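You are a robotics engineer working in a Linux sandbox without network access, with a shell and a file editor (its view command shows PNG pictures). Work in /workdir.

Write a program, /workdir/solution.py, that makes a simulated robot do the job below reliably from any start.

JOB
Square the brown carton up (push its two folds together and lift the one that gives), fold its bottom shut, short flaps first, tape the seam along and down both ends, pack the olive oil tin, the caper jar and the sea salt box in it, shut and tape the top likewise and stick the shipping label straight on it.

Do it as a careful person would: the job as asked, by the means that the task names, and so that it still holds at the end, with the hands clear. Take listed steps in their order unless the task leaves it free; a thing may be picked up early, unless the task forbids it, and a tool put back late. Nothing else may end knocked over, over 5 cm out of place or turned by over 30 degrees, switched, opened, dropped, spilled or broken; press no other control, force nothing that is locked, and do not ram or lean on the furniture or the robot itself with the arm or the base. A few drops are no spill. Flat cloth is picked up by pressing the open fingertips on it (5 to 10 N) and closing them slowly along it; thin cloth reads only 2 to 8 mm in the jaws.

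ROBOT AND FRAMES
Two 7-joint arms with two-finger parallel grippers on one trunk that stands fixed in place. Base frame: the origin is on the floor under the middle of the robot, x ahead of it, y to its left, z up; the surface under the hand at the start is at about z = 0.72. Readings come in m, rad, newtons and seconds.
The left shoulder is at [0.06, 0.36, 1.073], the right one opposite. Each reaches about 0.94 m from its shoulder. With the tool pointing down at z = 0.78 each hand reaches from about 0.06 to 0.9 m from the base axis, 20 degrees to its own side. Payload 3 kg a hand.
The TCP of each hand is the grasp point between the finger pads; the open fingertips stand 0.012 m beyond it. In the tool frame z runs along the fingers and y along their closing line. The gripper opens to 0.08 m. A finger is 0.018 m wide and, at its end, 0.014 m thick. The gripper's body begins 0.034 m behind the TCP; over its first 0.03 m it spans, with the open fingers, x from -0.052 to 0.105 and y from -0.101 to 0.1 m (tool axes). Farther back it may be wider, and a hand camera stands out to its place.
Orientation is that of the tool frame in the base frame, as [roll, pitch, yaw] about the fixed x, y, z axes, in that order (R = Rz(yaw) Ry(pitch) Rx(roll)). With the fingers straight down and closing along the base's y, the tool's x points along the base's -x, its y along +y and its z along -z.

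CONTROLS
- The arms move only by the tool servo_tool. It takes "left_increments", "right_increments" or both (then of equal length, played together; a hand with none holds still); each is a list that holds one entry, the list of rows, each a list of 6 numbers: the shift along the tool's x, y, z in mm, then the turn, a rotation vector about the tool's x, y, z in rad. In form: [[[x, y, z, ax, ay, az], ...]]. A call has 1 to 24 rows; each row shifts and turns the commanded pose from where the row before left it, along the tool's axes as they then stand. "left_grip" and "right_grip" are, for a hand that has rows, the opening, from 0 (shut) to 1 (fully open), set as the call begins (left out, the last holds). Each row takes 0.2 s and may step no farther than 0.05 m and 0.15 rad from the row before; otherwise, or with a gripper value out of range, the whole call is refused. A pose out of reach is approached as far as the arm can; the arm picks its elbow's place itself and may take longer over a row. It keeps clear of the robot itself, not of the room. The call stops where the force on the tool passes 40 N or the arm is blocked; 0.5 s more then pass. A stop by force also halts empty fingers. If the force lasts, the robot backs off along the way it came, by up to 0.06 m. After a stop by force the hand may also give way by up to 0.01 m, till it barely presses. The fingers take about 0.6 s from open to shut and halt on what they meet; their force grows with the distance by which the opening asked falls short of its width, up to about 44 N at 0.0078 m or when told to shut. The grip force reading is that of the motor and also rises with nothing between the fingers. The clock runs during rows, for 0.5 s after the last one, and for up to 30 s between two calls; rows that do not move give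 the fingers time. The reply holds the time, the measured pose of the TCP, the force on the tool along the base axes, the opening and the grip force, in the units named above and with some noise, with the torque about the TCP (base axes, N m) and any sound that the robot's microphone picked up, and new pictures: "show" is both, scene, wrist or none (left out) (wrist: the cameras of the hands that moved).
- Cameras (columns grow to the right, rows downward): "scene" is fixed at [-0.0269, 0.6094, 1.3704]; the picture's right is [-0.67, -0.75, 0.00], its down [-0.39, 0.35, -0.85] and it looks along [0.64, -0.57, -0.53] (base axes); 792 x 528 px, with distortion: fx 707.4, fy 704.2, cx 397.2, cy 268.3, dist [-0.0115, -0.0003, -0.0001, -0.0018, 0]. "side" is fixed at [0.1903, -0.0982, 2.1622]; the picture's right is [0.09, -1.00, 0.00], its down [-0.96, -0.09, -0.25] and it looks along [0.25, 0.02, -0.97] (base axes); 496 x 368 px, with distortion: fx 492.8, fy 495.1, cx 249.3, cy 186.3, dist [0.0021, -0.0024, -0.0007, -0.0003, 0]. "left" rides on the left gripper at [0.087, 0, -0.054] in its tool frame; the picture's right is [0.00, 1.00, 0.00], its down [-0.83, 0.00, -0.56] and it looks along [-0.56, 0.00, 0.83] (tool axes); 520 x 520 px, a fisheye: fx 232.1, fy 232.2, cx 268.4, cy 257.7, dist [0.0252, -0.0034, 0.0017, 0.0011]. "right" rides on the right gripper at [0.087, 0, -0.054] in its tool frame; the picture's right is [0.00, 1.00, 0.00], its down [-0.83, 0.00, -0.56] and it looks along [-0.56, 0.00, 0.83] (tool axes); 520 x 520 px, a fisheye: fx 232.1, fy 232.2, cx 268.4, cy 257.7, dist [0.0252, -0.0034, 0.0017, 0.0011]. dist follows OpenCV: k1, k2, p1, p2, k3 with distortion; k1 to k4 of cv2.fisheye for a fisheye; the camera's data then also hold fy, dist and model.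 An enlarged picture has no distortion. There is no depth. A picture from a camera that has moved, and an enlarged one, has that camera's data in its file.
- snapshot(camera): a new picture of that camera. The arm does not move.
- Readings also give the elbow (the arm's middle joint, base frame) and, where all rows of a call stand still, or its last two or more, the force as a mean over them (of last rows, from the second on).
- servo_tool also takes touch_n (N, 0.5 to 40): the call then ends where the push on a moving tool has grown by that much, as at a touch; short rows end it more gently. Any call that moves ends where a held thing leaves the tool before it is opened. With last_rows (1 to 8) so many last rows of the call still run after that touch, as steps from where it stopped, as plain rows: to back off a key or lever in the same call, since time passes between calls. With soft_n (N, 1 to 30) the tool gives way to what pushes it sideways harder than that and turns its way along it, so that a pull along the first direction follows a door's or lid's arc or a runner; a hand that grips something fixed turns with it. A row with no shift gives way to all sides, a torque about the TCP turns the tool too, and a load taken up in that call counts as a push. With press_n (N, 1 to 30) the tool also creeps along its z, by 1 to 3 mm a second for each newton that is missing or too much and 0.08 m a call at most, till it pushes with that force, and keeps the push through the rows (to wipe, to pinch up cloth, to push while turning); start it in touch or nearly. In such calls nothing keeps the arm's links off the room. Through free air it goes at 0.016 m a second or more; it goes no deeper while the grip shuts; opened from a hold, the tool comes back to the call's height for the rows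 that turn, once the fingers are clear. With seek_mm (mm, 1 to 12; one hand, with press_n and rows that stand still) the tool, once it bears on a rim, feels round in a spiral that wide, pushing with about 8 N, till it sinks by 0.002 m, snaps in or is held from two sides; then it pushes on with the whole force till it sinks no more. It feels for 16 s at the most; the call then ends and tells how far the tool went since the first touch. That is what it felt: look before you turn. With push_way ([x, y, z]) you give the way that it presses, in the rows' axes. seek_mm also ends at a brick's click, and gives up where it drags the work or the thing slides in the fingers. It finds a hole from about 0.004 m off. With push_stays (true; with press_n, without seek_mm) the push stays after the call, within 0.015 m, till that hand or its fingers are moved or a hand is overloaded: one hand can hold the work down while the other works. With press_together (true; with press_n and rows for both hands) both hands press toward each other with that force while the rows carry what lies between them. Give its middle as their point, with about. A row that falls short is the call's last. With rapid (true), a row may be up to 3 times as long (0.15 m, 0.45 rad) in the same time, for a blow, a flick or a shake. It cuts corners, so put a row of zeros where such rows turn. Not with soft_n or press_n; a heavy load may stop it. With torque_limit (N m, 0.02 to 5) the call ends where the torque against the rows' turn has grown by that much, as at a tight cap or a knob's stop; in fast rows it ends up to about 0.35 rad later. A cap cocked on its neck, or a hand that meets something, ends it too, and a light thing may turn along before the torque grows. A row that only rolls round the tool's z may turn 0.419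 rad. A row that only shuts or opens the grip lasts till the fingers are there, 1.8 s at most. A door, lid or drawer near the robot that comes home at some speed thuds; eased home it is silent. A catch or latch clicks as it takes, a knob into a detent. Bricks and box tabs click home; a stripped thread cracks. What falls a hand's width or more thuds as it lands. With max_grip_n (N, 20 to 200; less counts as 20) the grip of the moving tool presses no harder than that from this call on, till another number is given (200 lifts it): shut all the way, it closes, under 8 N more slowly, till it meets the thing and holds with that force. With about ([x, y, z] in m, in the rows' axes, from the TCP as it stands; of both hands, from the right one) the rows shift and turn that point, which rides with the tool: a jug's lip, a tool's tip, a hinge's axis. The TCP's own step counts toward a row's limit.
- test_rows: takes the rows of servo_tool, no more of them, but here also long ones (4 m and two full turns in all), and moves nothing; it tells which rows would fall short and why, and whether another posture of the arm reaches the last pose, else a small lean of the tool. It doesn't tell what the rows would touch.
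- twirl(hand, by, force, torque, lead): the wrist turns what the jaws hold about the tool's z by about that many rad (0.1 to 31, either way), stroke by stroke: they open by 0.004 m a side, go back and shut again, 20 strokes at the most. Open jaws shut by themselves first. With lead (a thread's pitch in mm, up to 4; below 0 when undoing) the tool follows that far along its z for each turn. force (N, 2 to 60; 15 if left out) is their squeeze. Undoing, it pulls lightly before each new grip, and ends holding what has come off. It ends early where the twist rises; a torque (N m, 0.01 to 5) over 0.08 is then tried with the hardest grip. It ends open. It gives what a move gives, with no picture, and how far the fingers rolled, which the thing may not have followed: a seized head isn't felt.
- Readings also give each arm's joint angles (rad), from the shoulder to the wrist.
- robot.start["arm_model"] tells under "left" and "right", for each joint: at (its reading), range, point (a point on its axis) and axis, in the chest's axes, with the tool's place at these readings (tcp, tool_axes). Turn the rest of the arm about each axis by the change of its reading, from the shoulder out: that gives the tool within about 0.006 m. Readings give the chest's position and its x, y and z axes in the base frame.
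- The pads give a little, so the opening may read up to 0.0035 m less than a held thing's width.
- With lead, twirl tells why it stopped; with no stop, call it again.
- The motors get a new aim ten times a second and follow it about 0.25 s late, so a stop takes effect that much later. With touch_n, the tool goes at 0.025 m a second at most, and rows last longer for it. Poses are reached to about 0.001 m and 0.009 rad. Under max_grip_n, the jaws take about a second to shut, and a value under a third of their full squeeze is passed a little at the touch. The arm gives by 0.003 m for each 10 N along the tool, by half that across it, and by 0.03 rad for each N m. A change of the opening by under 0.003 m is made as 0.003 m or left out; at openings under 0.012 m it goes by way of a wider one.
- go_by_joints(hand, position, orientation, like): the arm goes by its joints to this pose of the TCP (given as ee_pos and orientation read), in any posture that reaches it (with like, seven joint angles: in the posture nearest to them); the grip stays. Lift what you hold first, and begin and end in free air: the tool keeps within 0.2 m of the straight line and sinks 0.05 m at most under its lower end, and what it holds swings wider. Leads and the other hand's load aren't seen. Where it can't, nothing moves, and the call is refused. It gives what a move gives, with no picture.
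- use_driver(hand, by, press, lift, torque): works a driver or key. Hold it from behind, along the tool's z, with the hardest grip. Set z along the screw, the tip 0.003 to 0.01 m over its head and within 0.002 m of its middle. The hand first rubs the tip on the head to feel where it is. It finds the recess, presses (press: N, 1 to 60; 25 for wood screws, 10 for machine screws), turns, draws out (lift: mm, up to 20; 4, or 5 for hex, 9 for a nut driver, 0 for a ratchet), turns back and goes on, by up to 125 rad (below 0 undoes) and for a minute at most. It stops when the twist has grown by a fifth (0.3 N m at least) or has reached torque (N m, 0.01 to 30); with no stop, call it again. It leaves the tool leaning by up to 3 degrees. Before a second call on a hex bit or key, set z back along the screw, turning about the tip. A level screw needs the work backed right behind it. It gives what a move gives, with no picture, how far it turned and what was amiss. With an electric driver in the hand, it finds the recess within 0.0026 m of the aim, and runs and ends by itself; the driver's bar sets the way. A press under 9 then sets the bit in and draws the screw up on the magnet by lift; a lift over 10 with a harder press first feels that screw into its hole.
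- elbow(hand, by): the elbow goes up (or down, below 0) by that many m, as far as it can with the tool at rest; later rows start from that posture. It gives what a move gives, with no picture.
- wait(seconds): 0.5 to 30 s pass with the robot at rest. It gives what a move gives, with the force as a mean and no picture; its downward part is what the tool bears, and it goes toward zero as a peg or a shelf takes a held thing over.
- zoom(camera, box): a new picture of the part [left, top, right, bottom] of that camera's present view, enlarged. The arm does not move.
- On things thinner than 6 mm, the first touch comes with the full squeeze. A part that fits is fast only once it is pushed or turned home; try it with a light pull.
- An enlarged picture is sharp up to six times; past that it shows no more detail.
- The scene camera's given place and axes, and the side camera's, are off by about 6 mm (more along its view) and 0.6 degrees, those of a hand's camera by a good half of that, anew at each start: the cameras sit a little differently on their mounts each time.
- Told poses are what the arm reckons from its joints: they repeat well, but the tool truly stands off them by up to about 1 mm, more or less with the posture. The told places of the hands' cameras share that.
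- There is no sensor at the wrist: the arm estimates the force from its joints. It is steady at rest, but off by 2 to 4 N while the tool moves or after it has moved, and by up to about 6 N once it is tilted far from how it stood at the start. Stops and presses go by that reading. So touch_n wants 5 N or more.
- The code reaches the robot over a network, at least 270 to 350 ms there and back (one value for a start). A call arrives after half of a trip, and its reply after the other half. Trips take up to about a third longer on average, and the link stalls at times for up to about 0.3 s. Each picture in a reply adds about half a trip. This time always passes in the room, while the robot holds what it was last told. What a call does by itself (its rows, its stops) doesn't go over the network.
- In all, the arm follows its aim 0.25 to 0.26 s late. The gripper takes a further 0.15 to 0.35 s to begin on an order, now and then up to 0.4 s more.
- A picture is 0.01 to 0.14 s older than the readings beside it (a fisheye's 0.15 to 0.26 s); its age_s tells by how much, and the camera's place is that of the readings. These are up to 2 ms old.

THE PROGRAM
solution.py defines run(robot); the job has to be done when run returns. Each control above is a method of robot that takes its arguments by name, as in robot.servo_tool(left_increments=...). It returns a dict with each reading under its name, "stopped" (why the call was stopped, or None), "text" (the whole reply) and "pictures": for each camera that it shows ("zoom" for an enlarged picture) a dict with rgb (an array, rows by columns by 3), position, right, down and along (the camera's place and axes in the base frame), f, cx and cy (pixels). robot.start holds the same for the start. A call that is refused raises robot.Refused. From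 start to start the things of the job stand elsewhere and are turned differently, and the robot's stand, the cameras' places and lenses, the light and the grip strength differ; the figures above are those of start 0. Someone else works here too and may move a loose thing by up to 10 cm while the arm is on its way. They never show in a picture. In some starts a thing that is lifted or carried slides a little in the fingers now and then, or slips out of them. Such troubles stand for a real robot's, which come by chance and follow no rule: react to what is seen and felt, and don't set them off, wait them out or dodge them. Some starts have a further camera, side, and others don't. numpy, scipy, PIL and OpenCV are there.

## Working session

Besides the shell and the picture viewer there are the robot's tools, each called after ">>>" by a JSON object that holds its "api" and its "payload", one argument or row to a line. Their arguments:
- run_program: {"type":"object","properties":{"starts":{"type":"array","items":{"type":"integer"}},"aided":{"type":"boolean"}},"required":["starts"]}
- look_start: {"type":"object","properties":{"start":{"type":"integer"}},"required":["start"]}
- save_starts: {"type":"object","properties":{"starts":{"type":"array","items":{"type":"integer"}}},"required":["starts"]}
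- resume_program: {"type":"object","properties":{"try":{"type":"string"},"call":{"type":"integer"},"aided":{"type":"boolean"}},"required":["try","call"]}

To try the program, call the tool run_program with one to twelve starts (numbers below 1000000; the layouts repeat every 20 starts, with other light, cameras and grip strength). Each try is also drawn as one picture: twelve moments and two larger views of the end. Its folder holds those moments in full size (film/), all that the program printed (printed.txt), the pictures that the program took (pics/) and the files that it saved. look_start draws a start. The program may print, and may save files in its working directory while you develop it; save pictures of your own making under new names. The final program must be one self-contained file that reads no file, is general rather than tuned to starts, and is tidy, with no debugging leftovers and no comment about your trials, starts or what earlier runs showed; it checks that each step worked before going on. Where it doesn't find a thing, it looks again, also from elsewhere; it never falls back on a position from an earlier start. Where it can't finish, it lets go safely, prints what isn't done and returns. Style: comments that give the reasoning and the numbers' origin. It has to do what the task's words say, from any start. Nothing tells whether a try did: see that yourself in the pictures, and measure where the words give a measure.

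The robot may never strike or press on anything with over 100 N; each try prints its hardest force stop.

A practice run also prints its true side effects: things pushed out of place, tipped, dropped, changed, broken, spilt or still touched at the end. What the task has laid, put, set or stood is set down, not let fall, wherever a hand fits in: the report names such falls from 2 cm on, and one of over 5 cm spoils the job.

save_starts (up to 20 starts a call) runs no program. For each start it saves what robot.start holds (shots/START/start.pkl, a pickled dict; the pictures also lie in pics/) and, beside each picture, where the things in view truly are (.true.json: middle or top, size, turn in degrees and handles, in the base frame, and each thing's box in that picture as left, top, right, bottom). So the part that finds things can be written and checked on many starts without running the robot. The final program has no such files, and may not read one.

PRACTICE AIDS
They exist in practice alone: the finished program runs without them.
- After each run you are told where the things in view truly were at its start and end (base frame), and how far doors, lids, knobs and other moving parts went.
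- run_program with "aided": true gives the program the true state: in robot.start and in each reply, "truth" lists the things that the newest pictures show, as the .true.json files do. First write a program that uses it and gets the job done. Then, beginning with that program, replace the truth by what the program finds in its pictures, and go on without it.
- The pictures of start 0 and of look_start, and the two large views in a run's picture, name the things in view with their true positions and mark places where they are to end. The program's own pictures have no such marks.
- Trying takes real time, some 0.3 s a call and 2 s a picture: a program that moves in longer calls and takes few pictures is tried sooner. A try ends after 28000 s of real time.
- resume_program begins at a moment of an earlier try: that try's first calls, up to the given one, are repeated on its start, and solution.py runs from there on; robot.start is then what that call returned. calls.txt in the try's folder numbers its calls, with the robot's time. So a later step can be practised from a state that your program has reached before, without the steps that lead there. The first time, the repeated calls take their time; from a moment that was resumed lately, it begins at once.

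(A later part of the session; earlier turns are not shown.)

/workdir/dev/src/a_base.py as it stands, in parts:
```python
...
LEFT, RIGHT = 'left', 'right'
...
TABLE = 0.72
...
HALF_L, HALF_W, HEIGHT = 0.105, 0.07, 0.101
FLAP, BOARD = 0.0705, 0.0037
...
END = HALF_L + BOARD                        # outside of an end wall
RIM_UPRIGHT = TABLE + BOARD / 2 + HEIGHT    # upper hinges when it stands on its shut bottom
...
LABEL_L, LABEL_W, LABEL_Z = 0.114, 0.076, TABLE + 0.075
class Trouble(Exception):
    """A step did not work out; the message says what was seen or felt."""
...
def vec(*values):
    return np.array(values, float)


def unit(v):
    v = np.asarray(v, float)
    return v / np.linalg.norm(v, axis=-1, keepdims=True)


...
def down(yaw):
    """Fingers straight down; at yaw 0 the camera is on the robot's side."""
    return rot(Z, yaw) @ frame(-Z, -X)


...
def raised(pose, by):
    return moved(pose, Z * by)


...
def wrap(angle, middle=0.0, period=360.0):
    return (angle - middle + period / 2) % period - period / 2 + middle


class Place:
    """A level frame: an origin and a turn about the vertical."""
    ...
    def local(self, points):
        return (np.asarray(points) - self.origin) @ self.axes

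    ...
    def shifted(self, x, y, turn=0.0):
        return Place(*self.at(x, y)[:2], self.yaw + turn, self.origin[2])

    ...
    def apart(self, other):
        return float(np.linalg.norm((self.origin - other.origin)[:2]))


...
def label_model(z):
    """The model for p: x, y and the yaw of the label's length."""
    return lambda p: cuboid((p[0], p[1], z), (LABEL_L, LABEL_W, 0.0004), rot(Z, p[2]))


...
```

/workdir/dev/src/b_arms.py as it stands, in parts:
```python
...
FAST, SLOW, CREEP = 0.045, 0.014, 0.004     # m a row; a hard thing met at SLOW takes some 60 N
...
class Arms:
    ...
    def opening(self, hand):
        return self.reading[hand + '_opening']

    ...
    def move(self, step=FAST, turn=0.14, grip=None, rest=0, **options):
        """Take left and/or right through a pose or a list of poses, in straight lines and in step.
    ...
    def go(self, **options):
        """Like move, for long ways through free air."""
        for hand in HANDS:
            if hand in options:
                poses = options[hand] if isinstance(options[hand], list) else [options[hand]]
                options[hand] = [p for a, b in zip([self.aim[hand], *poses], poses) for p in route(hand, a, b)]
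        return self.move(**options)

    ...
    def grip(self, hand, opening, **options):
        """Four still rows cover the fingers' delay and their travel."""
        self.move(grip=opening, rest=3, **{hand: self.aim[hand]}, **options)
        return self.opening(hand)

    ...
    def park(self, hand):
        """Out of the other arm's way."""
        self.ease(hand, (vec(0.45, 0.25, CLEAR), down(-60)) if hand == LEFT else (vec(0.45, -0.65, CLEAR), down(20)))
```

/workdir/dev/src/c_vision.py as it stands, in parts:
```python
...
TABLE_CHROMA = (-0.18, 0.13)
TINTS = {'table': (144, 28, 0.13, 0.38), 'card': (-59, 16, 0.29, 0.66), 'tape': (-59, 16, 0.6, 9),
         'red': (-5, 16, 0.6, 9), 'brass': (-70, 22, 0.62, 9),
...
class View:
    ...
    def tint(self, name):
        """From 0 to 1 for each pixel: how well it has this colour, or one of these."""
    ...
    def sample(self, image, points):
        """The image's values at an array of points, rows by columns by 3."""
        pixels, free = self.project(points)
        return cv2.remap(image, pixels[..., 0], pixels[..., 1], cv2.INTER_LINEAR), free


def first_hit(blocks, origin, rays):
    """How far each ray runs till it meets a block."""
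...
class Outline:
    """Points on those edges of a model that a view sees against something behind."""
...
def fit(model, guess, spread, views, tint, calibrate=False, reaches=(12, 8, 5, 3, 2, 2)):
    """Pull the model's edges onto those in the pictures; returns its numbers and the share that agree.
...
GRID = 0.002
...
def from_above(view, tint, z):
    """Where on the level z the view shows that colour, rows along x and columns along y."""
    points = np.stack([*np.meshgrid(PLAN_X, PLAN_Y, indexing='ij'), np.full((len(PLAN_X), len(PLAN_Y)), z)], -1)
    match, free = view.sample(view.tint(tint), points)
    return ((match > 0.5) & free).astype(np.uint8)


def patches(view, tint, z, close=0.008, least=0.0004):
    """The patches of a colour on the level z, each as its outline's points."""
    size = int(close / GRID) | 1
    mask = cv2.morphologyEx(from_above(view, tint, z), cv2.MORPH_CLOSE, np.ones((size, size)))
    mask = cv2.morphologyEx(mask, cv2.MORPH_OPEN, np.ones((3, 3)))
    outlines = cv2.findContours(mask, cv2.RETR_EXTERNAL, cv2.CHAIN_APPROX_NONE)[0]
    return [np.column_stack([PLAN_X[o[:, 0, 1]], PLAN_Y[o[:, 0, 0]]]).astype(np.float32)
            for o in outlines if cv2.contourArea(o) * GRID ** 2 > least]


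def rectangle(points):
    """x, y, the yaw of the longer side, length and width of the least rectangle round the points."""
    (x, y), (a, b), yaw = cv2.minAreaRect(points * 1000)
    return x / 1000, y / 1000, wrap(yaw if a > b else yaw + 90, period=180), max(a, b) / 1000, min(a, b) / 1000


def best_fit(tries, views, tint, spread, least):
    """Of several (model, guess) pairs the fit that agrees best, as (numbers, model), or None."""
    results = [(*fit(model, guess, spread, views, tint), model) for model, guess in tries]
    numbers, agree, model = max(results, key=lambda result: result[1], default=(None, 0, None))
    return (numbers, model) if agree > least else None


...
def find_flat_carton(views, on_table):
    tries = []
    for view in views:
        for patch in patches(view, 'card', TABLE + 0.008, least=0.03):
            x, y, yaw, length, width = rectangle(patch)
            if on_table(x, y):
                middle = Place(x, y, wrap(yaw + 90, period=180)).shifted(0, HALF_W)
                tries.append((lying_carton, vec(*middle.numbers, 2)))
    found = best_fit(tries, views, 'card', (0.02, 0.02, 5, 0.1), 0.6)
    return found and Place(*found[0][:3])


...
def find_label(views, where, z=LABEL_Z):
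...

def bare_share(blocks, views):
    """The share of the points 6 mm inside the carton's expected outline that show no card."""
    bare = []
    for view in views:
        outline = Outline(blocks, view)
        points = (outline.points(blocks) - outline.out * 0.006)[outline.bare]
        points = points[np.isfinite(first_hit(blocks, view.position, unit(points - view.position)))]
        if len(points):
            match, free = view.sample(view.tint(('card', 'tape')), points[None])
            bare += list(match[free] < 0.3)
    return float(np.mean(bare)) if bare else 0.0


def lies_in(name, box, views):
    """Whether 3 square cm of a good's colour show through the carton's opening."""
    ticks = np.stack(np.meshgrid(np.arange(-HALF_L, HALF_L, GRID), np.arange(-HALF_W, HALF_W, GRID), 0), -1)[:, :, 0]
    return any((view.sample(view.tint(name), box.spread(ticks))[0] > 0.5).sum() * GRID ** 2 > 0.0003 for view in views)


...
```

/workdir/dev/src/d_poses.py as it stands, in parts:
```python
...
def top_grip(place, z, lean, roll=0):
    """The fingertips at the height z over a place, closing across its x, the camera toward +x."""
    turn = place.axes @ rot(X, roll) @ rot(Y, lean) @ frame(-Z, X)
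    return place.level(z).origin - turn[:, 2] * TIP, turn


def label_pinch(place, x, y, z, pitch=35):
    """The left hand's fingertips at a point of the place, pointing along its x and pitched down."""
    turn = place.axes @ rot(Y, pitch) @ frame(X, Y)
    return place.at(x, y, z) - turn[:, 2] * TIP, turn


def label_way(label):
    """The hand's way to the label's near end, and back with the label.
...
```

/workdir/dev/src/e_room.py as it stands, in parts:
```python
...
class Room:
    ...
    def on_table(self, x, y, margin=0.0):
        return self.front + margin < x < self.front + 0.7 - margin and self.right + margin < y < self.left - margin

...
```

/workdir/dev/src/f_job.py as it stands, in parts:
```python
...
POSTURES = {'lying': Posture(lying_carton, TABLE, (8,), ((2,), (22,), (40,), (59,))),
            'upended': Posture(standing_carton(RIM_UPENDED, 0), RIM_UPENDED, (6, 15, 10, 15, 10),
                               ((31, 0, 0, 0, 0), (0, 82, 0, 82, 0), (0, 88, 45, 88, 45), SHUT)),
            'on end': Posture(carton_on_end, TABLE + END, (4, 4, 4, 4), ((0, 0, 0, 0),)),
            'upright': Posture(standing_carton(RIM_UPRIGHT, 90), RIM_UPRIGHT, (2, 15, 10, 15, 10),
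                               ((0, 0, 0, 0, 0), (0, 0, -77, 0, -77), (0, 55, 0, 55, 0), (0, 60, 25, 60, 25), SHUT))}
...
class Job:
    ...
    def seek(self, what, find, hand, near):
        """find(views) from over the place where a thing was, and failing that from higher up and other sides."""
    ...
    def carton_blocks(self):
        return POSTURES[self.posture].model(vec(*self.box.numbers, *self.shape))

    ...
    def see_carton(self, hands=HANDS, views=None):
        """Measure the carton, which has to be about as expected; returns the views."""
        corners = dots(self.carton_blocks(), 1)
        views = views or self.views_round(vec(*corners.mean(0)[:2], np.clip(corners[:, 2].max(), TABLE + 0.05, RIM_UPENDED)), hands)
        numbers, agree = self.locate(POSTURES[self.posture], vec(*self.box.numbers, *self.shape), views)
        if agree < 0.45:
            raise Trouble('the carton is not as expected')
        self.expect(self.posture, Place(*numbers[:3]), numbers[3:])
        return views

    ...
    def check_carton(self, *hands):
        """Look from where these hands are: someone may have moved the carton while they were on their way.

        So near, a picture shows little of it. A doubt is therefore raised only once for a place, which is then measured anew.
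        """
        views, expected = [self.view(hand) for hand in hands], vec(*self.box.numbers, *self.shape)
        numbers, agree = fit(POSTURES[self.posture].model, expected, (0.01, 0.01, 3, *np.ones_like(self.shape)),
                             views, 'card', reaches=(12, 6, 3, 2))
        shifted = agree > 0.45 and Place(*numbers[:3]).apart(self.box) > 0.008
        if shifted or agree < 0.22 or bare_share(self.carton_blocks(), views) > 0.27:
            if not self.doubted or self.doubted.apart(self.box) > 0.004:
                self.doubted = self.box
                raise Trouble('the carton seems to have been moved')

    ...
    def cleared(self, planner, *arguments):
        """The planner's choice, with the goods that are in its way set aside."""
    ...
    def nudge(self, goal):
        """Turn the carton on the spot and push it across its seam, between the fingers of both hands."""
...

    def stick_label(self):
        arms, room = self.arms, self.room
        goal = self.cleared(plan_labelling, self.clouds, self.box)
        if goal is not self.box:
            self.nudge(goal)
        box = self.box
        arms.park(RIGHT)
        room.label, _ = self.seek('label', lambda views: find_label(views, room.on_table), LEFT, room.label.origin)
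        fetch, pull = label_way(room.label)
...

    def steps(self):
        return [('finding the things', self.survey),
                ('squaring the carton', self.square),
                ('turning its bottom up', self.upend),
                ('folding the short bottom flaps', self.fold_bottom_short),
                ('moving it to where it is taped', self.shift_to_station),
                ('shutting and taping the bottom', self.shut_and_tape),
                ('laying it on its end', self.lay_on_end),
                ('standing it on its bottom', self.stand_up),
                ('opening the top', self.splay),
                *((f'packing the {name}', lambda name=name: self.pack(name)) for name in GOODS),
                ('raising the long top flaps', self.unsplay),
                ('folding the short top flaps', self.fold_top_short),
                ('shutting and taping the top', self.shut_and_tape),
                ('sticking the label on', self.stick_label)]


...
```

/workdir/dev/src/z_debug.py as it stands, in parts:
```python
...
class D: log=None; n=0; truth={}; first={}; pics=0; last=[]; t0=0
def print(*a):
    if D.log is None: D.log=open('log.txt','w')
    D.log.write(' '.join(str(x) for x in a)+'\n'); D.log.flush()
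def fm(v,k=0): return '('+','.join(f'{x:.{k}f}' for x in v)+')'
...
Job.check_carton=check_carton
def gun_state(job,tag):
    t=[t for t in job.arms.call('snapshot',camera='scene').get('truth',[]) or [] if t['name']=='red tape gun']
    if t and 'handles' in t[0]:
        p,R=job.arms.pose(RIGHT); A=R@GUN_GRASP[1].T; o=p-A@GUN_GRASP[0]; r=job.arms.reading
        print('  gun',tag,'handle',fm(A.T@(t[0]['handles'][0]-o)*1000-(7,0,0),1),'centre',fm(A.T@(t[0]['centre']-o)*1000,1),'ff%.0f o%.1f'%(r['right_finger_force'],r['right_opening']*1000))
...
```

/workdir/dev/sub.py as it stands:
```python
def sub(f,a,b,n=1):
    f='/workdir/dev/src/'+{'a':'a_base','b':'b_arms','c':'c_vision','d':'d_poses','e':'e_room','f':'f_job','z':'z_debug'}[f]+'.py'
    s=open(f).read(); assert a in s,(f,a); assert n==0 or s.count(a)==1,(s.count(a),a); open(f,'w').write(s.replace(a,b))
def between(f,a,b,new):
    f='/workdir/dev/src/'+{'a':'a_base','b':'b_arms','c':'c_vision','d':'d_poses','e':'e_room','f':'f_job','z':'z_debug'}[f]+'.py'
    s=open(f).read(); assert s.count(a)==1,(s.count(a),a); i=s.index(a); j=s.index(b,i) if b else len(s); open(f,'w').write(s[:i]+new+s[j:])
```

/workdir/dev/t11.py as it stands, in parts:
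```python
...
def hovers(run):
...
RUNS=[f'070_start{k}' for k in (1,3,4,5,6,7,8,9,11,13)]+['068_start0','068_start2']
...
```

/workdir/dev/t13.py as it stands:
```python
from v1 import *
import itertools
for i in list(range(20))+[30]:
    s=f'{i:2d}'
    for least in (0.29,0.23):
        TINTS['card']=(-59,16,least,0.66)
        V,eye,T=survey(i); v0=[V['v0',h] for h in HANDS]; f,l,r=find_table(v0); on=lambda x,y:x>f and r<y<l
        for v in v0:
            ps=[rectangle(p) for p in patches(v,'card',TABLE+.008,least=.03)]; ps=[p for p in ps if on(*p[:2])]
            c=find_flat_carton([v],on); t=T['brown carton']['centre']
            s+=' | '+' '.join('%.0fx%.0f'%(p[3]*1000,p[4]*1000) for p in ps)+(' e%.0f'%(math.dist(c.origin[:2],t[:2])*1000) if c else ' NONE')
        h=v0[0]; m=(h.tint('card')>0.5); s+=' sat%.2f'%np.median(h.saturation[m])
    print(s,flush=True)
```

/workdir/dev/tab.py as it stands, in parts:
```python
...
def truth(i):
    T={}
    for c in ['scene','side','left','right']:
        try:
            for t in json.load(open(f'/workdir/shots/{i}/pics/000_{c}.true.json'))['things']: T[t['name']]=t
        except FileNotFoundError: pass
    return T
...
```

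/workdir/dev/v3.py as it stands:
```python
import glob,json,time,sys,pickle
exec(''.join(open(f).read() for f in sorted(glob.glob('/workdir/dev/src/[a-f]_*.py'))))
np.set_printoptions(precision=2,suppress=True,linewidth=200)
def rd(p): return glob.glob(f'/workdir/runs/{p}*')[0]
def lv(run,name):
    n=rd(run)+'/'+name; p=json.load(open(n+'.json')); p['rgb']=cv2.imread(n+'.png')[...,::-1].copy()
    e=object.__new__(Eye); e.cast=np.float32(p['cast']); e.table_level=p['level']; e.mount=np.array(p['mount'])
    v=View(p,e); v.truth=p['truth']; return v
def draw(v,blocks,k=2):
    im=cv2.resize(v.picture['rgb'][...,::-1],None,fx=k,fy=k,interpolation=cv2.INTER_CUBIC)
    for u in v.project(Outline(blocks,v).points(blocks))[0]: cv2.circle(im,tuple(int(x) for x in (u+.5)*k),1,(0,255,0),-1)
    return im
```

```bash
cd /workdir/dev; python3 - <<'EOF'
from sub import *
sub('c',"'card': (-59, 16, 0.29, 0.66)","'card': (-59, 16, 0.23, 0.66)")
between('c',"def patches(","    outlines = cv2.findContours",'''def patches(view, tint, z, close=0.008, narrow=0.006, least=0.0004):
    """The patches of a colour on the level z, as their outlines' points; gaps are closed and narrow parts left out."""
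    mask = from_above(view, tint, z)
    for operation, width in ((cv2.MORPH_CLOSE, close), (cv2.MORPH_OPEN, narrow)):
        mask = cv2.morphologyEx(mask, operation, np.ones((round(width / GRID) | 1,) * 2))
''')
sub('c','''        for patch in patches(view, 'card', TABLE + 0.008, least=0.03):
            x, y, yaw, length, width = rectangle(patch)
            if on_table(x, y):
                middle''','''        for patch in patches(view, 'card', TABLE + 0.008, narrow=0.06, least=0.03):
            patch = patch[[on_table(*point) for point in patch]]        # the floor is much like card
            if len(patch) > 100:
                x, y, yaw, length, width = rectangle(patch)
                middle''')
between('c',"def bare_share(","def lies_in(",'''def bare_share(blocks, views):
    """The share of the points 6 mm inside the carton's expected outline that show no card; a few prove nothing."""
    bare = []
    for view in views:
        outline = Outline(blocks, view)
        points = (outline.points(blocks) - outline.out * 0.006)[outline.bare]
        points = points[np.isfinite(first_hit(blocks, view.position, unit(points - view.position)))]
        if len(points):
            match, free = view.sample(view.tint(('card', 'tape')), points[None])
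            bare += list(match[free] < 0.3)
    return sum(bare) / (len(bare) + 10)


''')
EOF
sed -i 's/for least in (0.29,0.23):/for least in (0.23,):/; s/TABLE+.008,least=.03)\]; ps=\[p for p in ps if on(\*p\[:2\])\]/TABLE+.008,narrow=.06,least=.03)]/' t13.py; python3 t13.py
cat > t14.py <<'EOF'
exec(open('t11.py').read().split("if __name__")[0])
rng=np.random.default_rng(0); R=[]
def feat(name,e,V):
    m=POSTURES[name].model; n,a=fit(m,e,(0.01,0.01,3,*np.ones(len(e)-3)),V,'card',reaches=(12,6,3,2)); return a,np.linalg.norm((n-e)[:2]),bare_share(m(e),V)
for run in RUNS:
    for _,names,name,e in hovers(run):
        V=[lv(run,x) for x in names]; f0=feat(name,e,V); fs=[]
        for d in (.025,.06):
            a=rng.uniform(0,6.28); e2=e.copy(); e2[:2]+=d*vec(np.cos(a),np.sin(a)); fs.append(feat(name,e2,V))
        R.append((run,names,name,f0,fs))
pickle.dump(R,open('/tmp/hov.pkl','wb'))
for r in R:
    if r[3][0]<.45 or r[3][2]>.17 or r[3][1]>.005: print(r[0],r[1],r[2],np.round(r[3],3))
for ta,tb in ((.22,.27),(.25,.3),(.3,.3),(.3,.35),(.35,.35)):
    al=lambda f:(f[0]>.45 and f[1]>.008) or f[0]<ta or f[2]>tb
    print(ta,tb,len(R),'false',sum(al(r[3]) for r in R),'missed',[sum(not al(r[4][k]) for r in R) for k in (0,1)])
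EOF
time python3 t14.py
```

```text
 0 | 350x240 e4 | 345x240 e1 sat0.38
 1 | 350x239 e8 | 344x239 e3 sat0.37
 2 | 352x241 e11 | 346x241 e1 sat0.36
 3 | 349x237 e8 | 344x238 e4 sat0.38
 4 | 348x239 e1 | 346x239 398x148 e4 sat0.36
 5 | 344x236 e4 | 344x240 e9 sat0.38
 6 | 344x238 e6 | 342x238 e3 sat0.37
 7 | 346x243 e7 | 343x246 e2 sat0.38
 8 | 356x243 e10 | 340x237 e2 sat0.38
 9 | 350x238 e4 | 342x236 e2 sat0.37
10 | 354x248 e6 | 343x234 e8 sat0.37
11 | 364x243 e10 | 359x241 e3 sat0.39
12 | 353x241 e4 | 345x250 e3 sat0.38
13 | 354x244 e8 | 346x240 e9 sat0.37
14 | 342x234 e7 | 342x236 e4 sat0.38
15 | 352x247 e4 | 348x245 e2 sat0.37
16 | 348x239 e2 | 341x238 e6 sat0.38
17 | 357x246 e14 | 353x246 e9 sat0.37
18 | 347x239 e3 | 345x240 e7 sat0.38
19 | 350x240 e1 | 344x239 e4 sat0.38
30 | 349x243 e5 | 343x231 e6 sat0.37
070_start3 ['v111l'] upended [0.86 0.   0.21]
070_start4 ['v242l'] upended [0.52 0.   0.2 ]
070_start4 ['v258l'] upended [0.53 0.   0.23]
070_start5 ['v089l'] upended [0.79 0.   0.26]
070_start5 ['v104l'] upended [0.8  0.   0.18]
070_start5 ['v205l'] on end [0.42 0.01 0.09]
070_start6 ['v229l'] on end [0.45 0.   0.18]
070_start13 ['v090l'] upended [0.82 0.   0.24]
0.22 0.27 120 false 0 missed [10, 13]
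0.25 0.3 120 false 0 missed [12, 13]
0.3 0.3 120 false 0 missed [6, 11]
0.3 0.35 120 false 0 missed [9, 12]
0.35 0.35 120 false 0 missed [6, 6]
real	0m25.587s
user	0m24.927s
sys	0m0.293s
```

```bash
cd /workdir/dev; python3 - <<'EOF'
from sub import *
sub('f',"if shifted or agree < 0.22 or bare_share(self.carton_blocks(), views) > 0.27:","if shifted or agree < 0.33 or bare_share(self.carton_blocks(), views) > 0.3:")
sub('f',"        if agree < 0.45:\n            raise Trouble('the carton is not as expected')","        if agree < 0.43:\n            raise Trouble('the carton is not as expected')")
between('f',"    def stick_label(self):","    def steps(self):",'''    def label_spot(self):
        """As on the leaflet, the label goes lengthwise in the middle of one half of the top; this is its far end."""
        return self.box.shifted(LABEL_L / 2, HALF_W + BOARD - LABEL_W / 2)

    def label_on_top(self):
        views, z = self.see_carton(), RIM_UPRIGHT + BOARD
        guess = self.label_spot().shifted(-LABEL_L / 2, 0).numbers
        found = best_fit([(label_model(z), guess)], views, 'white', (0.02, 0.02, 5), 0.5)
        return Place(*found[0]) if found else find_label(views, lambda x, y: Place(x, y, 0).apart(self.box) < END, z)

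    def take_label(self):
        arms, room = self.arms, self.room
        goal = self.cleared(plan_labelling, self.clouds, self.box)
        if goal is not self.box:
            self.nudge(goal)
        arms.park(RIGHT)
        room.label, _ = self.seek('label', lambda views: find_label(views, room.on_table), LEFT, room.label.origin)
        fetch, pull = label_way(room.label)
        arms.go(left=[raised(fetch[0], 0.15), fetch[0]], grip=0.04)
        arms.move(left=fetch[1], step=0.01)
        arms.move(left=fetch[2:], step=0.005, rest=1)
        arms.grip(LEFT, 0)
        arms.move(left=pull, step=0.005)

    def lay_label(self):
        """The label hangs at 47 degrees: its far end touches first, and then the hand lets it down."""
        arms, spot = self.arms, self.label_spot()

        def laying(x, z, pitch):
            return label_pinch(spot, x, 0, z, pitch)
        arms.go(left=laying(-0.067, 0.11, 35), step=0.02, turn=0.07, rest=3)
        arms.move(left=[laying(-0.067, 0.069, 35), laying(-0.078, 0.054, 35), laying(-0.086, 0.038, 40),
                        laying(-0.089, 0.025, 48), laying(-0.088, 0.017, 55)], step=CREEP, turn=0.04, rest=2)
        arms.grip(LEFT, 0.012)
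        arms.move(left=laying(-0.118, 0.02, 55), step=0.003, rest=2)
        arms.move(left=[laying(-0.135, 0.035, 55), laying(-0.135, 0.1, 70)], step=0.01)

    def stick_label(self):
        arms = self.arms
        # On a second try the label may be between the fingers or on the carton already.
        if arms.opening(LEFT) > 0.003 and not self.label_on_top():
            self.take_label()
        if arms.opening(LEFT) < 0.003:
            arms.park(RIGHT)
            self.lay_label()
        for x in (-0.019, -0.057, -0.09):
            pressing = top_grip(self.label_spot().shifted(x, 0), RIM_UPRIGHT - 0.003, 0)
            arms.go(left=raised(pressing, 0.04), grip=0.03, step=0.03)
            arms.move(left=raised(pressing, 0.02), step=0.01)
            arms.move(left=pressing, step=CREEP, rest=2)
            arms.move(left=raised(pressing, 0.04), step=0.01)
        label = self.label_on_top()
        if not label:
            raise Trouble('the label is not on the carton')
        askew = abs(wrap(label.yaw - self.box.yaw, period=180))
        if askew > 4:
            print(f'The label sits {askew:.0f} degrees askew; it cannot be peeled off again.')

''')
sub('z',"def gun_state(job,tag):",'''_lot=Job.label_on_top
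def label_on_top(self):
    l=_lot(self); t=D.truth.get('shipping label',{})
    print('  label',l and (fm(self.box.local(l.origin)[:2]*1000,1),round(wrap(l.yaw-self.box.yaw,period=180),1)),t and 'true '+fm(self.box.local(t['centre'])*1000,1)+' %.0f tilt %s'%(wrap(t['yaw']+90-self.box.yaw,period=180),t['tilt'])); return l
Job.label_on_top=label_on_top
def gun_state(job,tag):''')
EOF
./B
```

```text
(no output)
```

>>> {"api": "run_program", "payload": {
  "starts": [0,2,3,4,7,8,9,10,11,12,14,15],
  "aided": true
}}

```text
start 0: the program ran to its end; ended at 777 s after 349 calls; force stops 0; side effects: olive oil tin was let fall 2 cm into its place; picture: runs/074_start0/film.png
truly, at the start (base frame, m): brown carton middle [0.5, -0.024, 0.722], turned -61.0 degrees; olive oil tin middle [0.42, 0.186, 0.74], turned -87.0 degrees; brown carton inside top [0.461, -0.046, 0.793], turned -61.0 degrees; caper jar middle [0.762, 0.175, 0.753], turned -163.0 degrees; sea salt box middle [0.631, 0.162, 0.74], turned 100.0 degrees; shipping label middle [0.782, 0.058, 0.795], turned -89.0 degrees; blue lid middle [0.598, 0.365, 0.732], turned -90.0 degrees; green lid middle [0.513, 0.365, 0.732], turned -90.0 degrees; salt pot middle [0.598, 0.44, 0.743], turned -90.0 degrees; oil cruet middle [0.683, 0.44, 0.767], turned -90.0 degrees; oregano pot middle [0.513, 0.44, 0.743], turned -90.0 degrees; yellow stopper middle [0.683, 0.365, 0.733], turned -90.0 degrees; red tape gun middle [0.555, -0.354, 0.749], turned 11.0 degrees; black lid middle [0.428, 0.365, 0.732], turned -90.0 degrees; pepper pot middle [0.428, 0.44, 0.743], turned -90.0 degrees; brown carton back wall middle [0.568, -0.146, 0.731], turned to 178.0 degrees (shut 90.0, open 0.0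)
truly, at the end (base frame, m): brown carton middle [0.409, -0.083, 0.772], turned 43.0 degrees; olive oil tin middle [0.477, -0.116, 0.746], turned -138.0 degrees; brown carton inside top [0.458, -0.136, 0.728], turned 43.0 degrees; caper jar middle [0.411, -0.186, 0.76], turned 166.0 degrees; sea salt box middle [0.467, -0.128, 0.786], turned 44.0 degrees; shipping label middle [0.782, 0.058, 0.795], turned -89.0 degrees; brown carton front top flap middle [0.408, -0.082, 0.859], turned to -3.0 degrees (shut 90.0, open 0.0); brown carton right top flap middle [0.518, -0.08, 0.842], turned to 50.0 degrees (shut 90.0, open 0.0); brown carton back top flap middle [0.51, -0.186, 0.859], turned to -1.1 degrees (shut 90.0, open 0.0); brown carton left top flap middle [0.403, -0.187, 0.839], turned to 56.2 degrees (shut 90.0, open 0.0); brown carton right wall middle [0.537, -0.061, 0.772], turned to 88.5 degrees (shut 90.0, open 0.0); brown carton back wall middle [0.51, -0.185, 0.772], turned to 91.5 degrees (shut 90.0, open 0.0); brown carton left wall middle [0.382, -0.208, 0.772], turned to 88.5 degrees (shut 90.0, open 0.0); brown carton right bottom flap middle [0.512, -0.086, 0.725], turned to 89.7 degrees (shut 90.0, open 0.0); brown carton front bottom flap middle [0.433, -0.109, 0.722], turned to 90.0 degrees (shut 90.0, open 0.0); brown carton back bottom flap middle [0.485, -0.159, 0.722], turned to 90.0 degrees (shut 90.0, open 0.0)
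truly, parts that move: brown carton back wall turns from 90 (shut) to 0 (open) degrees: 178 at the start, 81 to 178 on the way, 91.5 at the end; brown carton left wall turns from 90 (shut) to 0 (open) degrees: 2 at the start, 2 to 99 on the way, 88.5 at the end; brown carton left bottom flap turns from 90 (shut) to 0 (open) degrees: 0 at the start, 0 to 141 on the way, 89.7 at the end; brown carton left top flap turns from 90 (shut) to 0 (open) degrees: 0 at the start, -1.4 to 107.5 on the way, 56.2 at the end; brown carton front bottom flap turns from 90 (shut) to 0 (open) degrees: 0 at the start, 0 to 90.3 on the way, 90 at the end; brown carton front top flap turns from 90 (shut) to 0 (open) degrees: 0 at the start, -142.8 to 22.8 on the way, -3 at the end; brown carton back bottom flap turns from 90 (shut) to 0 (open) degrees: 0 at the start, -1.4 to 90.3 on the way, 90 at the end; brown carton back top flap turns from 90 (shut) to 0 (open) degrees: 0 at the start, -139.3 to 24.2 on the way, -1.1 at the end

start 2: the program ran to its end; ended at 1219 s after 519 calls; force stops 0; side effects: olive oil tin was let fall 4 cm into its place; picture: runs/074_start2/film.png
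truly, at the start (base frame, m): brown carton middle [0.532, -0.028, 0.722], turned -72.0 degrees; olive oil tin middle [0.485, 0.247, 0.74], turned 9.0 degrees; brown carton inside top [0.49, -0.042, 0.793], turned -72.0 degrees; caper jar middle [0.587, 0.157, 0.753], turned -26.0 degrees; sea salt box middle [0.831, 0.198, 0.74], turned 160.0 degrees; shipping label middle [0.747, 0.074, 0.795], turned -87.0 degrees; brown carton back wall middle [0.575, -0.161, 0.731], turned to 178.0 degrees (shut 90.0, open 0.0); brown carton back top flap middle [0.657, -0.135, 0.731], turned to 0.0 degrees (shut 90.0, open 0.0); brown carton right wall middle [0.586, -0.195, 0.724], turned to 2.0 degrees (shut 90.0, open 0.0); brown carton right top flap middle [0.664, -0.17, 0.724], turned to -0.0 degrees (shut 90.0, open 0.0); brown carton back bottom flap middle [0.493, -0.188, 0.731], turned to 0.0 degrees (shut 90.0, open 0.0); brown carton right bottom flap middle [0.507, -0.22, 0.724], turned to -0.0 degrees (shut 90.0, open 0.0); brown carton front top flap middle [0.614, -0.002, 0.722], turned to 0.0 degrees (shut 90.0, open 0.0); brown carton left wall middle [0.521, 0.005, 0.728], turned to 2.0 degrees (shut 90.0, open 0.0); brown carton left top flap middle [0.6, 0.031, 0.728], turned to 0.0 degrees (shut 90.0, open 0.0); brown carton front bottom flap middle [0.45, -0.054, 0.722], turned to 0.0 degrees (shut 90.0, open 0.0)
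truly, at the end (base frame, m): brown carton middle [0.464, -0.13, 0.772], turned 32.0 degrees; olive oil tin middle [0.52, -0.153, 0.747], turned 32.0 degrees; caper jar middle [0.441, -0.224, 0.76], turned -70.0 degrees; sea salt box middle [0.505, -0.182, 0.786], turned -149.0 degrees; shipping label middle [0.486, -0.16, 0.825], turned -58.0 degrees; brown carton back top flap middle [0.522, -0.221, 0.823], turned to 90.2 degrees (shut 90.0, open 0.0); brown carton front top flap middle [0.483, -0.16, 0.823], turned to 90.2 degrees (shut 90.0, open 0.0); brown carton right top flap middle [0.563, -0.154, 0.819], turned to 89.9 degrees (shut 90.0, open 0.0); brown carton left top flap middle [0.441, -0.227, 0.819], turned to 89.9 degrees (shut 90.0, open 0.0); brown carton back wall middle [0.541, -0.251, 0.772], turned to 90.9 degrees (shut 90.0, open 0.0); brown carton right wall middle [0.593, -0.135, 0.772], turned to 89.1 degrees (shut 90.0, open 0.0); brown carton left wall middle [0.411, -0.246, 0.772], turned to 89.1 degrees (shut 90.0, open 0.0); red tape gun middle [0.635, -0.369, 0.749], turned 13.0 degrees; brown carton back bottom flap middle [0.522, -0.221, 0.722], turned to 90.0 degrees (shut 90.0, open 0.0); brown carton front bottom flap middle [0.483, -0.16, 0.722], turned to 90.0 degrees (shut 90.0, open 0.0); brown carton left bottom flap middle [0.441, -0.227, 0.725], turned to 89.7 degrees (shut 90.0, open 0.0)
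truly, parts that move: brown carton back wall turns from 90 (shut) to 0 (open) degrees: 178 at the start, 81 to 178 on the way, 90.9 at the end; brown carton back top flap turns from 90 (shut) to 0 (open) degrees: 0 at the start, -140.7 to 90.3 on the way, 90.2 at the end; brown carton right wall turns from 90 (shut) to 0 (open) degrees: 2 at the start, 2 to 99 on the way, 89.1 at the end; brown carton right top flap turns from 90 (shut) to 0 (open) degrees: -0 at the start, -4.5 to 97 on the way, 89.9 at the end; brown carton back bottom flap turns from 90 (shut) to 0 (open) degrees: 0 at the start, -1.3 to 90.3 on the way, 90 at the end; brown carton right bottom flap turns from 90 (shut) to 0 (open) degrees: -0 at the start, -0 to 145.1 on the way, 89.7 at the end; brown carton front top flap turns from 90 (shut) to 0 (open) degrees: 0 at the start, -145.7 to 90.4 on the way, 90.2 at the end; brown carton left wall turns from 90 (shut) to 0 (open) degrees: 2 at the start, 2 to 99 on the way, 89.1 at the end

start 3: the program ran to its end; ended at 820 s after 373 calls; force stops 0; side effects: none; picture: runs/074_start3/film.png
truly, at the start (base frame, m): brown carton middle [0.481, -0.206, 0.722], turned -63.0 degrees; olive oil tin middle [0.469, 0.108, 0.74], turned 25.0 degrees; brown carton inside top [0.442, -0.226, 0.793], turned -63.0 degrees; caper jar middle [0.479, -0.016, 0.753], turned 133.0 degrees; sea salt box middle [0.794, 0.011, 0.74], turned -42.0 degrees; shipping label middle [0.729, -0.117, 0.795], turned -98.0 degrees; brown carton back bottom flap middle [0.468, -0.37, 0.731], turned to 0.0 degrees (shut 90.0, open 0.0); brown carton back wall middle [0.545, -0.33, 0.731], turned to 178.0 degrees (shut 90.0, open 0.0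); brown carton front bottom flap middle [0.405, -0.245, 0.722], turned to 0.0 degrees (shut 90.0, open 0.0); brown carton left bottom flap middle [0.392, -0.212, 0.728], turned to 0.0 degrees (shut 90.0, open 0.0); brown carton left wall middle [0.465, -0.174, 0.728], turned to 2.0 degrees (shut 90.0, open 0.0); brown carton back top flap middle [0.622, -0.291, 0.731], turned to 0.0 degrees (shut 90.0, open 0.0); yellow stopper middle [0.683, 0.215, 0.733], turned -90.0 degrees; oil cruet middle [0.683, 0.29, 0.767], turned -90.0 degrees; brown carton front top flap middle [0.558, -0.166, 0.722], turned to 0.0 degrees (shut 90.0, open 0.0); blue lid middle [0.598, 0.215, 0.732], turned -90.0 degrees
truly, at the end (base frame, m): brown carton middle [0.402, -0.158, 0.772], turned 42.0 degrees; olive oil tin middle [0.469, -0.19, 0.746], turned -137.0 degrees; brown carton inside top [0.451, -0.211, 0.728], turned 42.0 degrees; caper jar middle [0.4, -0.255, 0.76], turned 101.0 degrees; sea salt box middle [0.456, -0.203, 0.786], turned -138.0 degrees; shipping label middle [0.729, -0.117, 0.795], turned -98.0 degrees; brown carton front top flap middle [0.4, -0.156, 0.859], turned to -5.2 degrees (shut 90.0, open 0.0); brown carton right top flap middle [0.511, -0.156, 0.843], turned to 48.7 degrees (shut 90.0, open 0.0); brown carton back top flap middle [0.502, -0.261, 0.859], turned to -0.2 degrees (shut 90.0, open 0.0); brown carton left top flap middle [0.395, -0.261, 0.839], turned to 56.3 degrees (shut 90.0, open 0.0); brown carton right wall middle [0.531, -0.137, 0.772], turned to 88.4 degrees (shut 90.0, open 0.0); brown carton back wall middle [0.502, -0.261, 0.772], turned to 91.6 degrees (shut 90.0, open 0.0); brown carton left wall middle [0.373, -0.282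, 0.772], turned to 88.4 degrees (shut 90.0, open 0.0); brown carton right bottom flap middle [0.505, -0.162, 0.725], turned to 89.7 degrees (shut 90.0, open 0.0); brown carton front bottom flap middle [0.426, -0.184, 0.722], turned to 90.0 degrees (shut 90.0, open 0.0); brown carton back bottom flap middle [0.478, -0.235, 0.722], turned to 90.0 degrees (shut 90.0, open 0.0)
truly, parts that move: brown carton back bottom flap turns from 90 (shut) to 0 (open) degrees: 0 at the start, -1.3 to 90.3 on the way, 90 at the end; brown carton back wall turns from 90 (shut) to 0 (open) degrees: 178 at the start, 81.6 to 178 on the way, 91.6 at the end; brown carton front bottom flap turns from 90 (shut) to 0 (open) degrees: 0 at the start, -0.4 to 90.3 on the way, 90 at the end; brown carton left bottom flap turns from 90 (shut) to 0 (open) degrees: 0 at the start, 0 to 141.1 on the way, 89.7 at the end; brown carton left wall turns from 90 (shut) to 0 (open) degrees: 2 at the start, 2 to 98.4 on the way, 88.4 at the end; brown carton back top flap turns from 90 (shut) to 0 (open) degrees: 0 at the start, -138.6 to 24.9 on the way, -0.2 at the end; brown carton front top flap turns from 90 (shut) to 0 (open) degrees: 0 at the start, -143.5 to 21.2 on the way, -5.2 at the end; brown carton left top flap turns from 90 (shut) to 0 (open) degrees: 0 at the start, -1.2 to 107.9 on the way, 56.3 at the end

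start 4: the program ran to its end; ended at 850 s after 388 calls; force stops 4, the hardest at 44 N; side effects: olive oil tin was let fall 4 cm into its place; picture: runs/074_start4/film.png
truly, at the start (base frame, m): brown carton middle [0.552, -0.034, 0.722], turned -95.0 degrees; olive oil tin middle [0.421, 0.143, 0.74], turned -178.0 degrees; brown carton inside top [0.508, -0.03, 0.793], turned -95.0 degrees; caper jar middle [0.358, 0.236, 0.753], turned 135.0 degrees; sea salt box middle [0.583, 0.157, 0.74], turned -43.0 degrees; shipping label middle [0.704, 0.076, 0.795], turned -69.0 degrees; green lid middle [0.463, 0.365, 0.732], turned -90.0 degrees; blue lid middle [0.548, 0.365, 0.732], turned -90.0 degrees; black lid middle [0.378, 0.365, 0.732], turned -90.0 degrees; yellow stopper middle [0.633, 0.365, 0.733], turned -90.0 degrees; oregano pot middle [0.463, 0.44, 0.743], turned -90.0 degrees; salt pot middle [0.548, 0.44, 0.743], turned -90.0 degrees; brown carton back top flap middle [0.626, -0.181, 0.731], turned to 0.0 degrees (shut 90.0, open 0.0); oil cruet middle [0.633, 0.44, 0.767], turned -90.0 degrees; brown carton back wall middle [0.54, -0.173, 0.731], turned to 178.0 degrees (shut 90.0, open 0.0); pepper pot middle [0.378, 0.44, 0.743], turned -90.0 degrees
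truly, at the end (base frame, m): brown carton middle [0.392, -0.097, 0.772], turned 43.0 degrees; olive oil tin middle [0.413, -0.172, 0.747], turned 44.0 degrees; brown carton inside top [0.441, -0.149, 0.728], turned 43.0 degrees; caper jar middle [0.412, -0.174, 0.799], turned 108.0 degrees; sea salt box middle [0.49, -0.102, 0.767], turned -136.0 degrees; shipping label middle [0.704, 0.076, 0.795], turned -69.0 degrees; brown carton left top flap middle [0.381, -0.205, 0.846], turned to 41.0 degrees (shut 90.0, open 0.0); brown carton front top flap middle [0.391, -0.096, 0.859], turned to -2.7 degrees (shut 90.0, open 0.0); brown carton back top flap middle [0.493, -0.2, 0.859], turned to -0.3 degrees (shut 90.0, open 0.0); brown carton right top flap middle [0.521, -0.074, 0.855], turned to -1.5 degrees (shut 90.0, open 0.0); brown carton left wall middle [0.364, -0.221, 0.772], turned to 88.7 degrees (shut 90.0, open 0.0); brown carton back wall middle [0.492, -0.2, 0.772], turned to 91.3 degrees (shut 90.0, open 0.0); brown carton right wall middle [0.52, -0.075, 0.772], turned to 88.7 degrees (shut 90.0, open 0.0); brown carton left bottom flap middle [0.39, -0.196, 0.725], turned to 89.7 degrees (shut 90.0, open 0.0); brown carton front bottom flap middle [0.416, -0.123, 0.722], turned to 90.0 degrees (shut 90.0, open 0.0); brown carton back bottom flap middle [0.468, -0.174, 0.722], turned to 90.0 degrees (shut 90.0, open 0.0)
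truly, parts that move: brown carton back top flap turns from 90 (shut) to 0 (open) degrees: 0 at the start, -139 to 24.8 on the way, -0.3 at the end; brown carton back wall turns from 90 (shut) to 0 (open) degrees: 178 at the start, 80.6 to 178 on the way, 91.3 at the end; brown carton left bottom flap turns from 90 (shut) to 0 (open) degrees: 0 at the start, 0 to 143.4 on the way, 89.7 at the end; brown carton front bottom flap turns from 90 (shut) to 0 (open) degrees: 0 at the start, -0.4 to 90.3 on the way, 90 at the end; brown carton left wall turns from 90 (shut) to 0 (open) degrees: 2 at the start, 2 to 99.4 on the way, 88.7 at the end; brown carton back bottom flap turns from 90 (shut) to 0 (open) degrees: 0 at the start, -1.4 to 90.3 on the way, 90 at the end; brown carton left top flap turns from 90 (shut) to 0 (open) degrees: 0 at the start, -1.1 to 71.6 on the way, 41 at the end; brown carton front top flap turns from 90 (shut) to 0 (open) degrees: 0 at the start, -142.6 to 23.3 on the way, -2.7 at the end

start 7: the program ran to its end; ended at 802 s after 363 calls; force stops 0; side effects: none; picture: runs/074_start7/film.png
truly, at the start (base frame, m): brown carton middle [0.423, -0.159, 0.722], turned -95.0 degrees; olive oil tin middle [0.4, 0.052, 0.74], turned -157.0 degrees; brown carton inside top [0.378, -0.156, 0.793], turned -95.0 degrees; caper jar middle [0.593, -0.019, 0.753], turned -117.0 degrees; sea salt box middle [0.637, 0.078, 0.74], turned -107.0 degrees; shipping label middle [0.715, -0.052, 0.795], turned -113.0 degrees; red tape gun middle [0.491, -0.521, 0.749], turned 9.0 degrees; brown carton right top flap middle [0.491, -0.34, 0.724], turned to -0.0 degrees (shut 90.0, open 0.0); brown carton back top flap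 middle [0.498, -0.306, 0.731], turned to 0.0 degrees (shut 90.0, open 0.0); brown carton right wall middle [0.409, -0.334, 0.724], turned to 2.0 degrees (shut 90.0, open 0.0); brown carton back wall middle [0.412, -0.299, 0.731], turned to 178.0 degrees (shut 90.0, open 0.0); blue lid middle [0.548, 0.215, 0.732], turned -90.0 degrees; oil cruet middle [0.633, 0.29, 0.767], turned -90.0 degrees; salt pot middle [0.548, 0.29, 0.743], turned -90.0 degrees; green lid middle [0.463, 0.215, 0.732], turned -90.0 degrees; yellow stopper middle [0.633, 0.215, 0.733], turned -90.0 degrees
truly, at the end (base frame, m): brown carton middle [0.444, -0.225, 0.772], turned 34.0 degrees; olive oil tin middle [0.506, -0.27, 0.746], turned -148.0 degrees; brown carton inside top [0.484, -0.284, 0.728], turned 34.0 degrees; caper jar middle [0.426, -0.321, 0.76], turned 173.0 degrees; sea salt box middle [0.495, -0.274, 0.786], turned 33.0 degrees; shipping label middle [0.715, -0.052, 0.795], turned -113.0 degrees; brown carton front top flap middle [0.443, -0.224, 0.859], turned to -1.9 degrees (shut 90.0, open 0.0); brown carton right top flap middle [0.552, -0.239, 0.842], turned to 49.5 degrees (shut 90.0, open 0.0); brown carton back top flap middle [0.527, -0.343, 0.859], turned to -1.2 degrees (shut 90.0, open 0.0); brown carton left top flap middle [0.421, -0.326, 0.839], turned to 56.1 degrees (shut 90.0, open 0.0); brown carton right wall middle [0.574, -0.224, 0.772], turned to 88.6 degrees (shut 90.0, open 0.0); brown carton back wall middle [0.527, -0.342, 0.772], turned to 91.4 degrees (shut 90.0, open 0.0); brown carton left wall middle [0.397, -0.343, 0.772], turned to 88.6 degrees (shut 90.0, open 0.0); brown carton right bottom flap middle [0.545, -0.244, 0.725],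 turned to 89.7 degrees (shut 90.0, open 0.0); brown carton front bottom flap middle [0.464, -0.254, 0.722], turned to 90.0 degrees (shut 90.0, open 0.0); brown carton back bottom flap middle [0.507, -0.313, 0.722], turned to 90.0 degrees (shut 90.0, open 0.0)
truly, parts that move: brown carton right top flap turns from 90 (shut) to 0 (open) degrees: -0 at the start, -3.8 to 96 on the way, 49.5 at the end; brown carton back top flap turns from 90 (shut) to 0 (open) degrees: 0 at the start, -139.1 to 24.3 on the way, -1.2 at the end; brown carton right wall turns from 90 (shut) to 0 (open) degrees: 2 at the start, 2 to 98.8 on the way, 88.6 at the end; brown carton back wall turns from 90 (shut) to 0 (open) degrees: 178 at the start, 81.2 to 178 on the way, 91.4 at the end; brown carton left bottom flap turns from 90 (shut) to 0 (open) degrees: 0 at the start, 0 to 141.8 on the way, 89.7 at the end; brown carton front bottom flap turns from 90 (shut) to 0 (open) degrees: 0 at the start, -0.2 to 90.4 on the way, 90 at the end; brown carton left wall turns from 90 (shut) to 0 (open) degrees: 2 at the start, 2 to 98.8 on the way, 88.6 at the end; brown carton back bottom flap turns from 90 (shut) to 0 (open) degrees: 0 at the start, -1.3 to 90.4 on the way, 90 at the end

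start 8: the program ran to its end; ended at 921 s after 413 calls; force stops 1, the hardest at 45 N; side effects: none; picture: runs/074_start8/film.png
truly, at the start (base frame, m): brown carton middle [0.481, -0.05, 0.722], turned -98.0 degrees; olive oil tin middle [0.334, 0.145, 0.74], turned -129.0 degrees; brown carton inside top [0.437, -0.044, 0.793], turned -98.0 degrees; caper jar middle [0.472, 0.142, 0.753], turned -36.0 degrees; sea salt box middle [0.615, 0.115, 0.74], turned 12.0 degrees; shipping label middle [0.656, -0.008, 0.795], turned -108.0 degrees; oil cruet middle [0.583, 0.34, 0.767], turned -90.0 degrees; yellow stopper middle [0.583, 0.265, 0.733], turned -90.0 degrees; salt pot middle [0.498, 0.34, 0.743], turned -90.0 degrees; blue lid middle [0.498, 0.265, 0.732], turned -90.0 degrees; oregano pot middle [0.413, 0.34, 0.743], turned -90.0 degrees; brown carton back wall middle [0.461, -0.188, 0.731], turned to 178.0 degrees (shut 90.0, open 0.0); green lid middle [0.413, 0.265, 0.732], turned -90.0 degrees; brown carton back top flap middle [0.547, -0.2, 0.731], turned to 0.0 degrees (shut 90.0, open 0.0); tray leaflet middle [0.807, 0.43, 0.853], turned -90.0 degrees; brown carton right wall middle [0.456, -0.223, 0.724], turned to 2.0 degrees (shut 90.0, open 0.0)
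truly, at the end (base frame, m): brown carton middle [0.352, -0.052, 0.772], turned 50.0 degrees; olive oil tin middle [0.432, -0.068, 0.747], turned 51.0 degrees; brown carton inside top [0.407, -0.098, 0.728], turned 50.0 degrees; caper jar middle [0.362, -0.15, 0.753], turned -35.0 degrees; sea salt box middle [0.418, -0.08, 0.786], turned 51.0 degrees; shipping label middle [0.656, -0.008, 0.795], turned -108.0 degrees; brown carton front top flap middle [0.351, -0.051, 0.859], turned to -2.7 degrees (shut 90.0, open 0.0); brown carton right top flap middle [0.461, -0.035, 0.842], turned to 50.3 degrees (shut 90.0, open 0.0); brown carton back top flap middle [0.467, -0.14, 0.859], turned to -1.3 degrees (shut 90.0, open 0.0); brown carton left top flap middle [0.359, -0.154, 0.839], turned to 57.0 degrees (shut 90.0, open 0.0); brown carton right wall middle [0.478, -0.014, 0.772], turned to 87.2 degrees (shut 90.0, open 0.0); brown carton back wall middle [0.467, -0.139, 0.772], turned to 92.8 degrees (shut 90.0, open 0.0); brown carton left wall middle [0.341, -0.177, 0.772], turned to 87.2 degrees (shut 90.0, open 0.0); brown carton right bottom flap middle [0.456, -0.042, 0.725], turned to 89.7 degrees (shut 90.0, open 0.0); brown carton front bottom flap middle [0.38, -0.075, 0.722], turned to 90.0 degrees (shut 90.0, open 0.0); brown carton back bottom flap middle [0.439, -0.116, 0.722], turned to 90.0 degrees (shut 90.0, open 0.0)
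truly, parts that move: brown carton back wall turns from 90 (shut) to 0 (open) degrees: 178 at the start, 81.4 to 178 on the way, 92.8 at the end; brown carton back top flap turns from 90 (shut) to 0 (open) degrees: 0 at the start, -139.9 to 24.4 on the way, -1.3 at the end; brown carton right wall turns from 90 (shut) to 0 (open) degrees: 2 at the start, 2 to 98.6 on the way, 87.2 at the end; brown carton left bottom flap turns from 90 (shut) to 0 (open) degrees: 0 at the start, 0 to 145.9 on the way, 89.7 at the end; brown carton front bottom flap turns from 90 (shut) to 0 (open) degrees: 0 at the start, -0.5 to 90.3 on the way, 90 at the end; brown carton left wall turns from 90 (shut) to 0 (open) degrees: 2 at the start, 2 to 98.6 on the way, 87.2 at the end; brown carton back bottom flap turns from 90 (shut) to 0 (open) degrees: 0 at the start, -1.5 to 90.3 on the way, 90 at the end; brown carton left top flap turns from 90 (shut) to 0 (open) degrees: 0 at the start, -1 to 108.4 on the way, 57 at the end

start 9: the program ran to its end; ended at 812 s after 373 calls; force stops 0; side effects: none; picture: runs/074_start9/film.png
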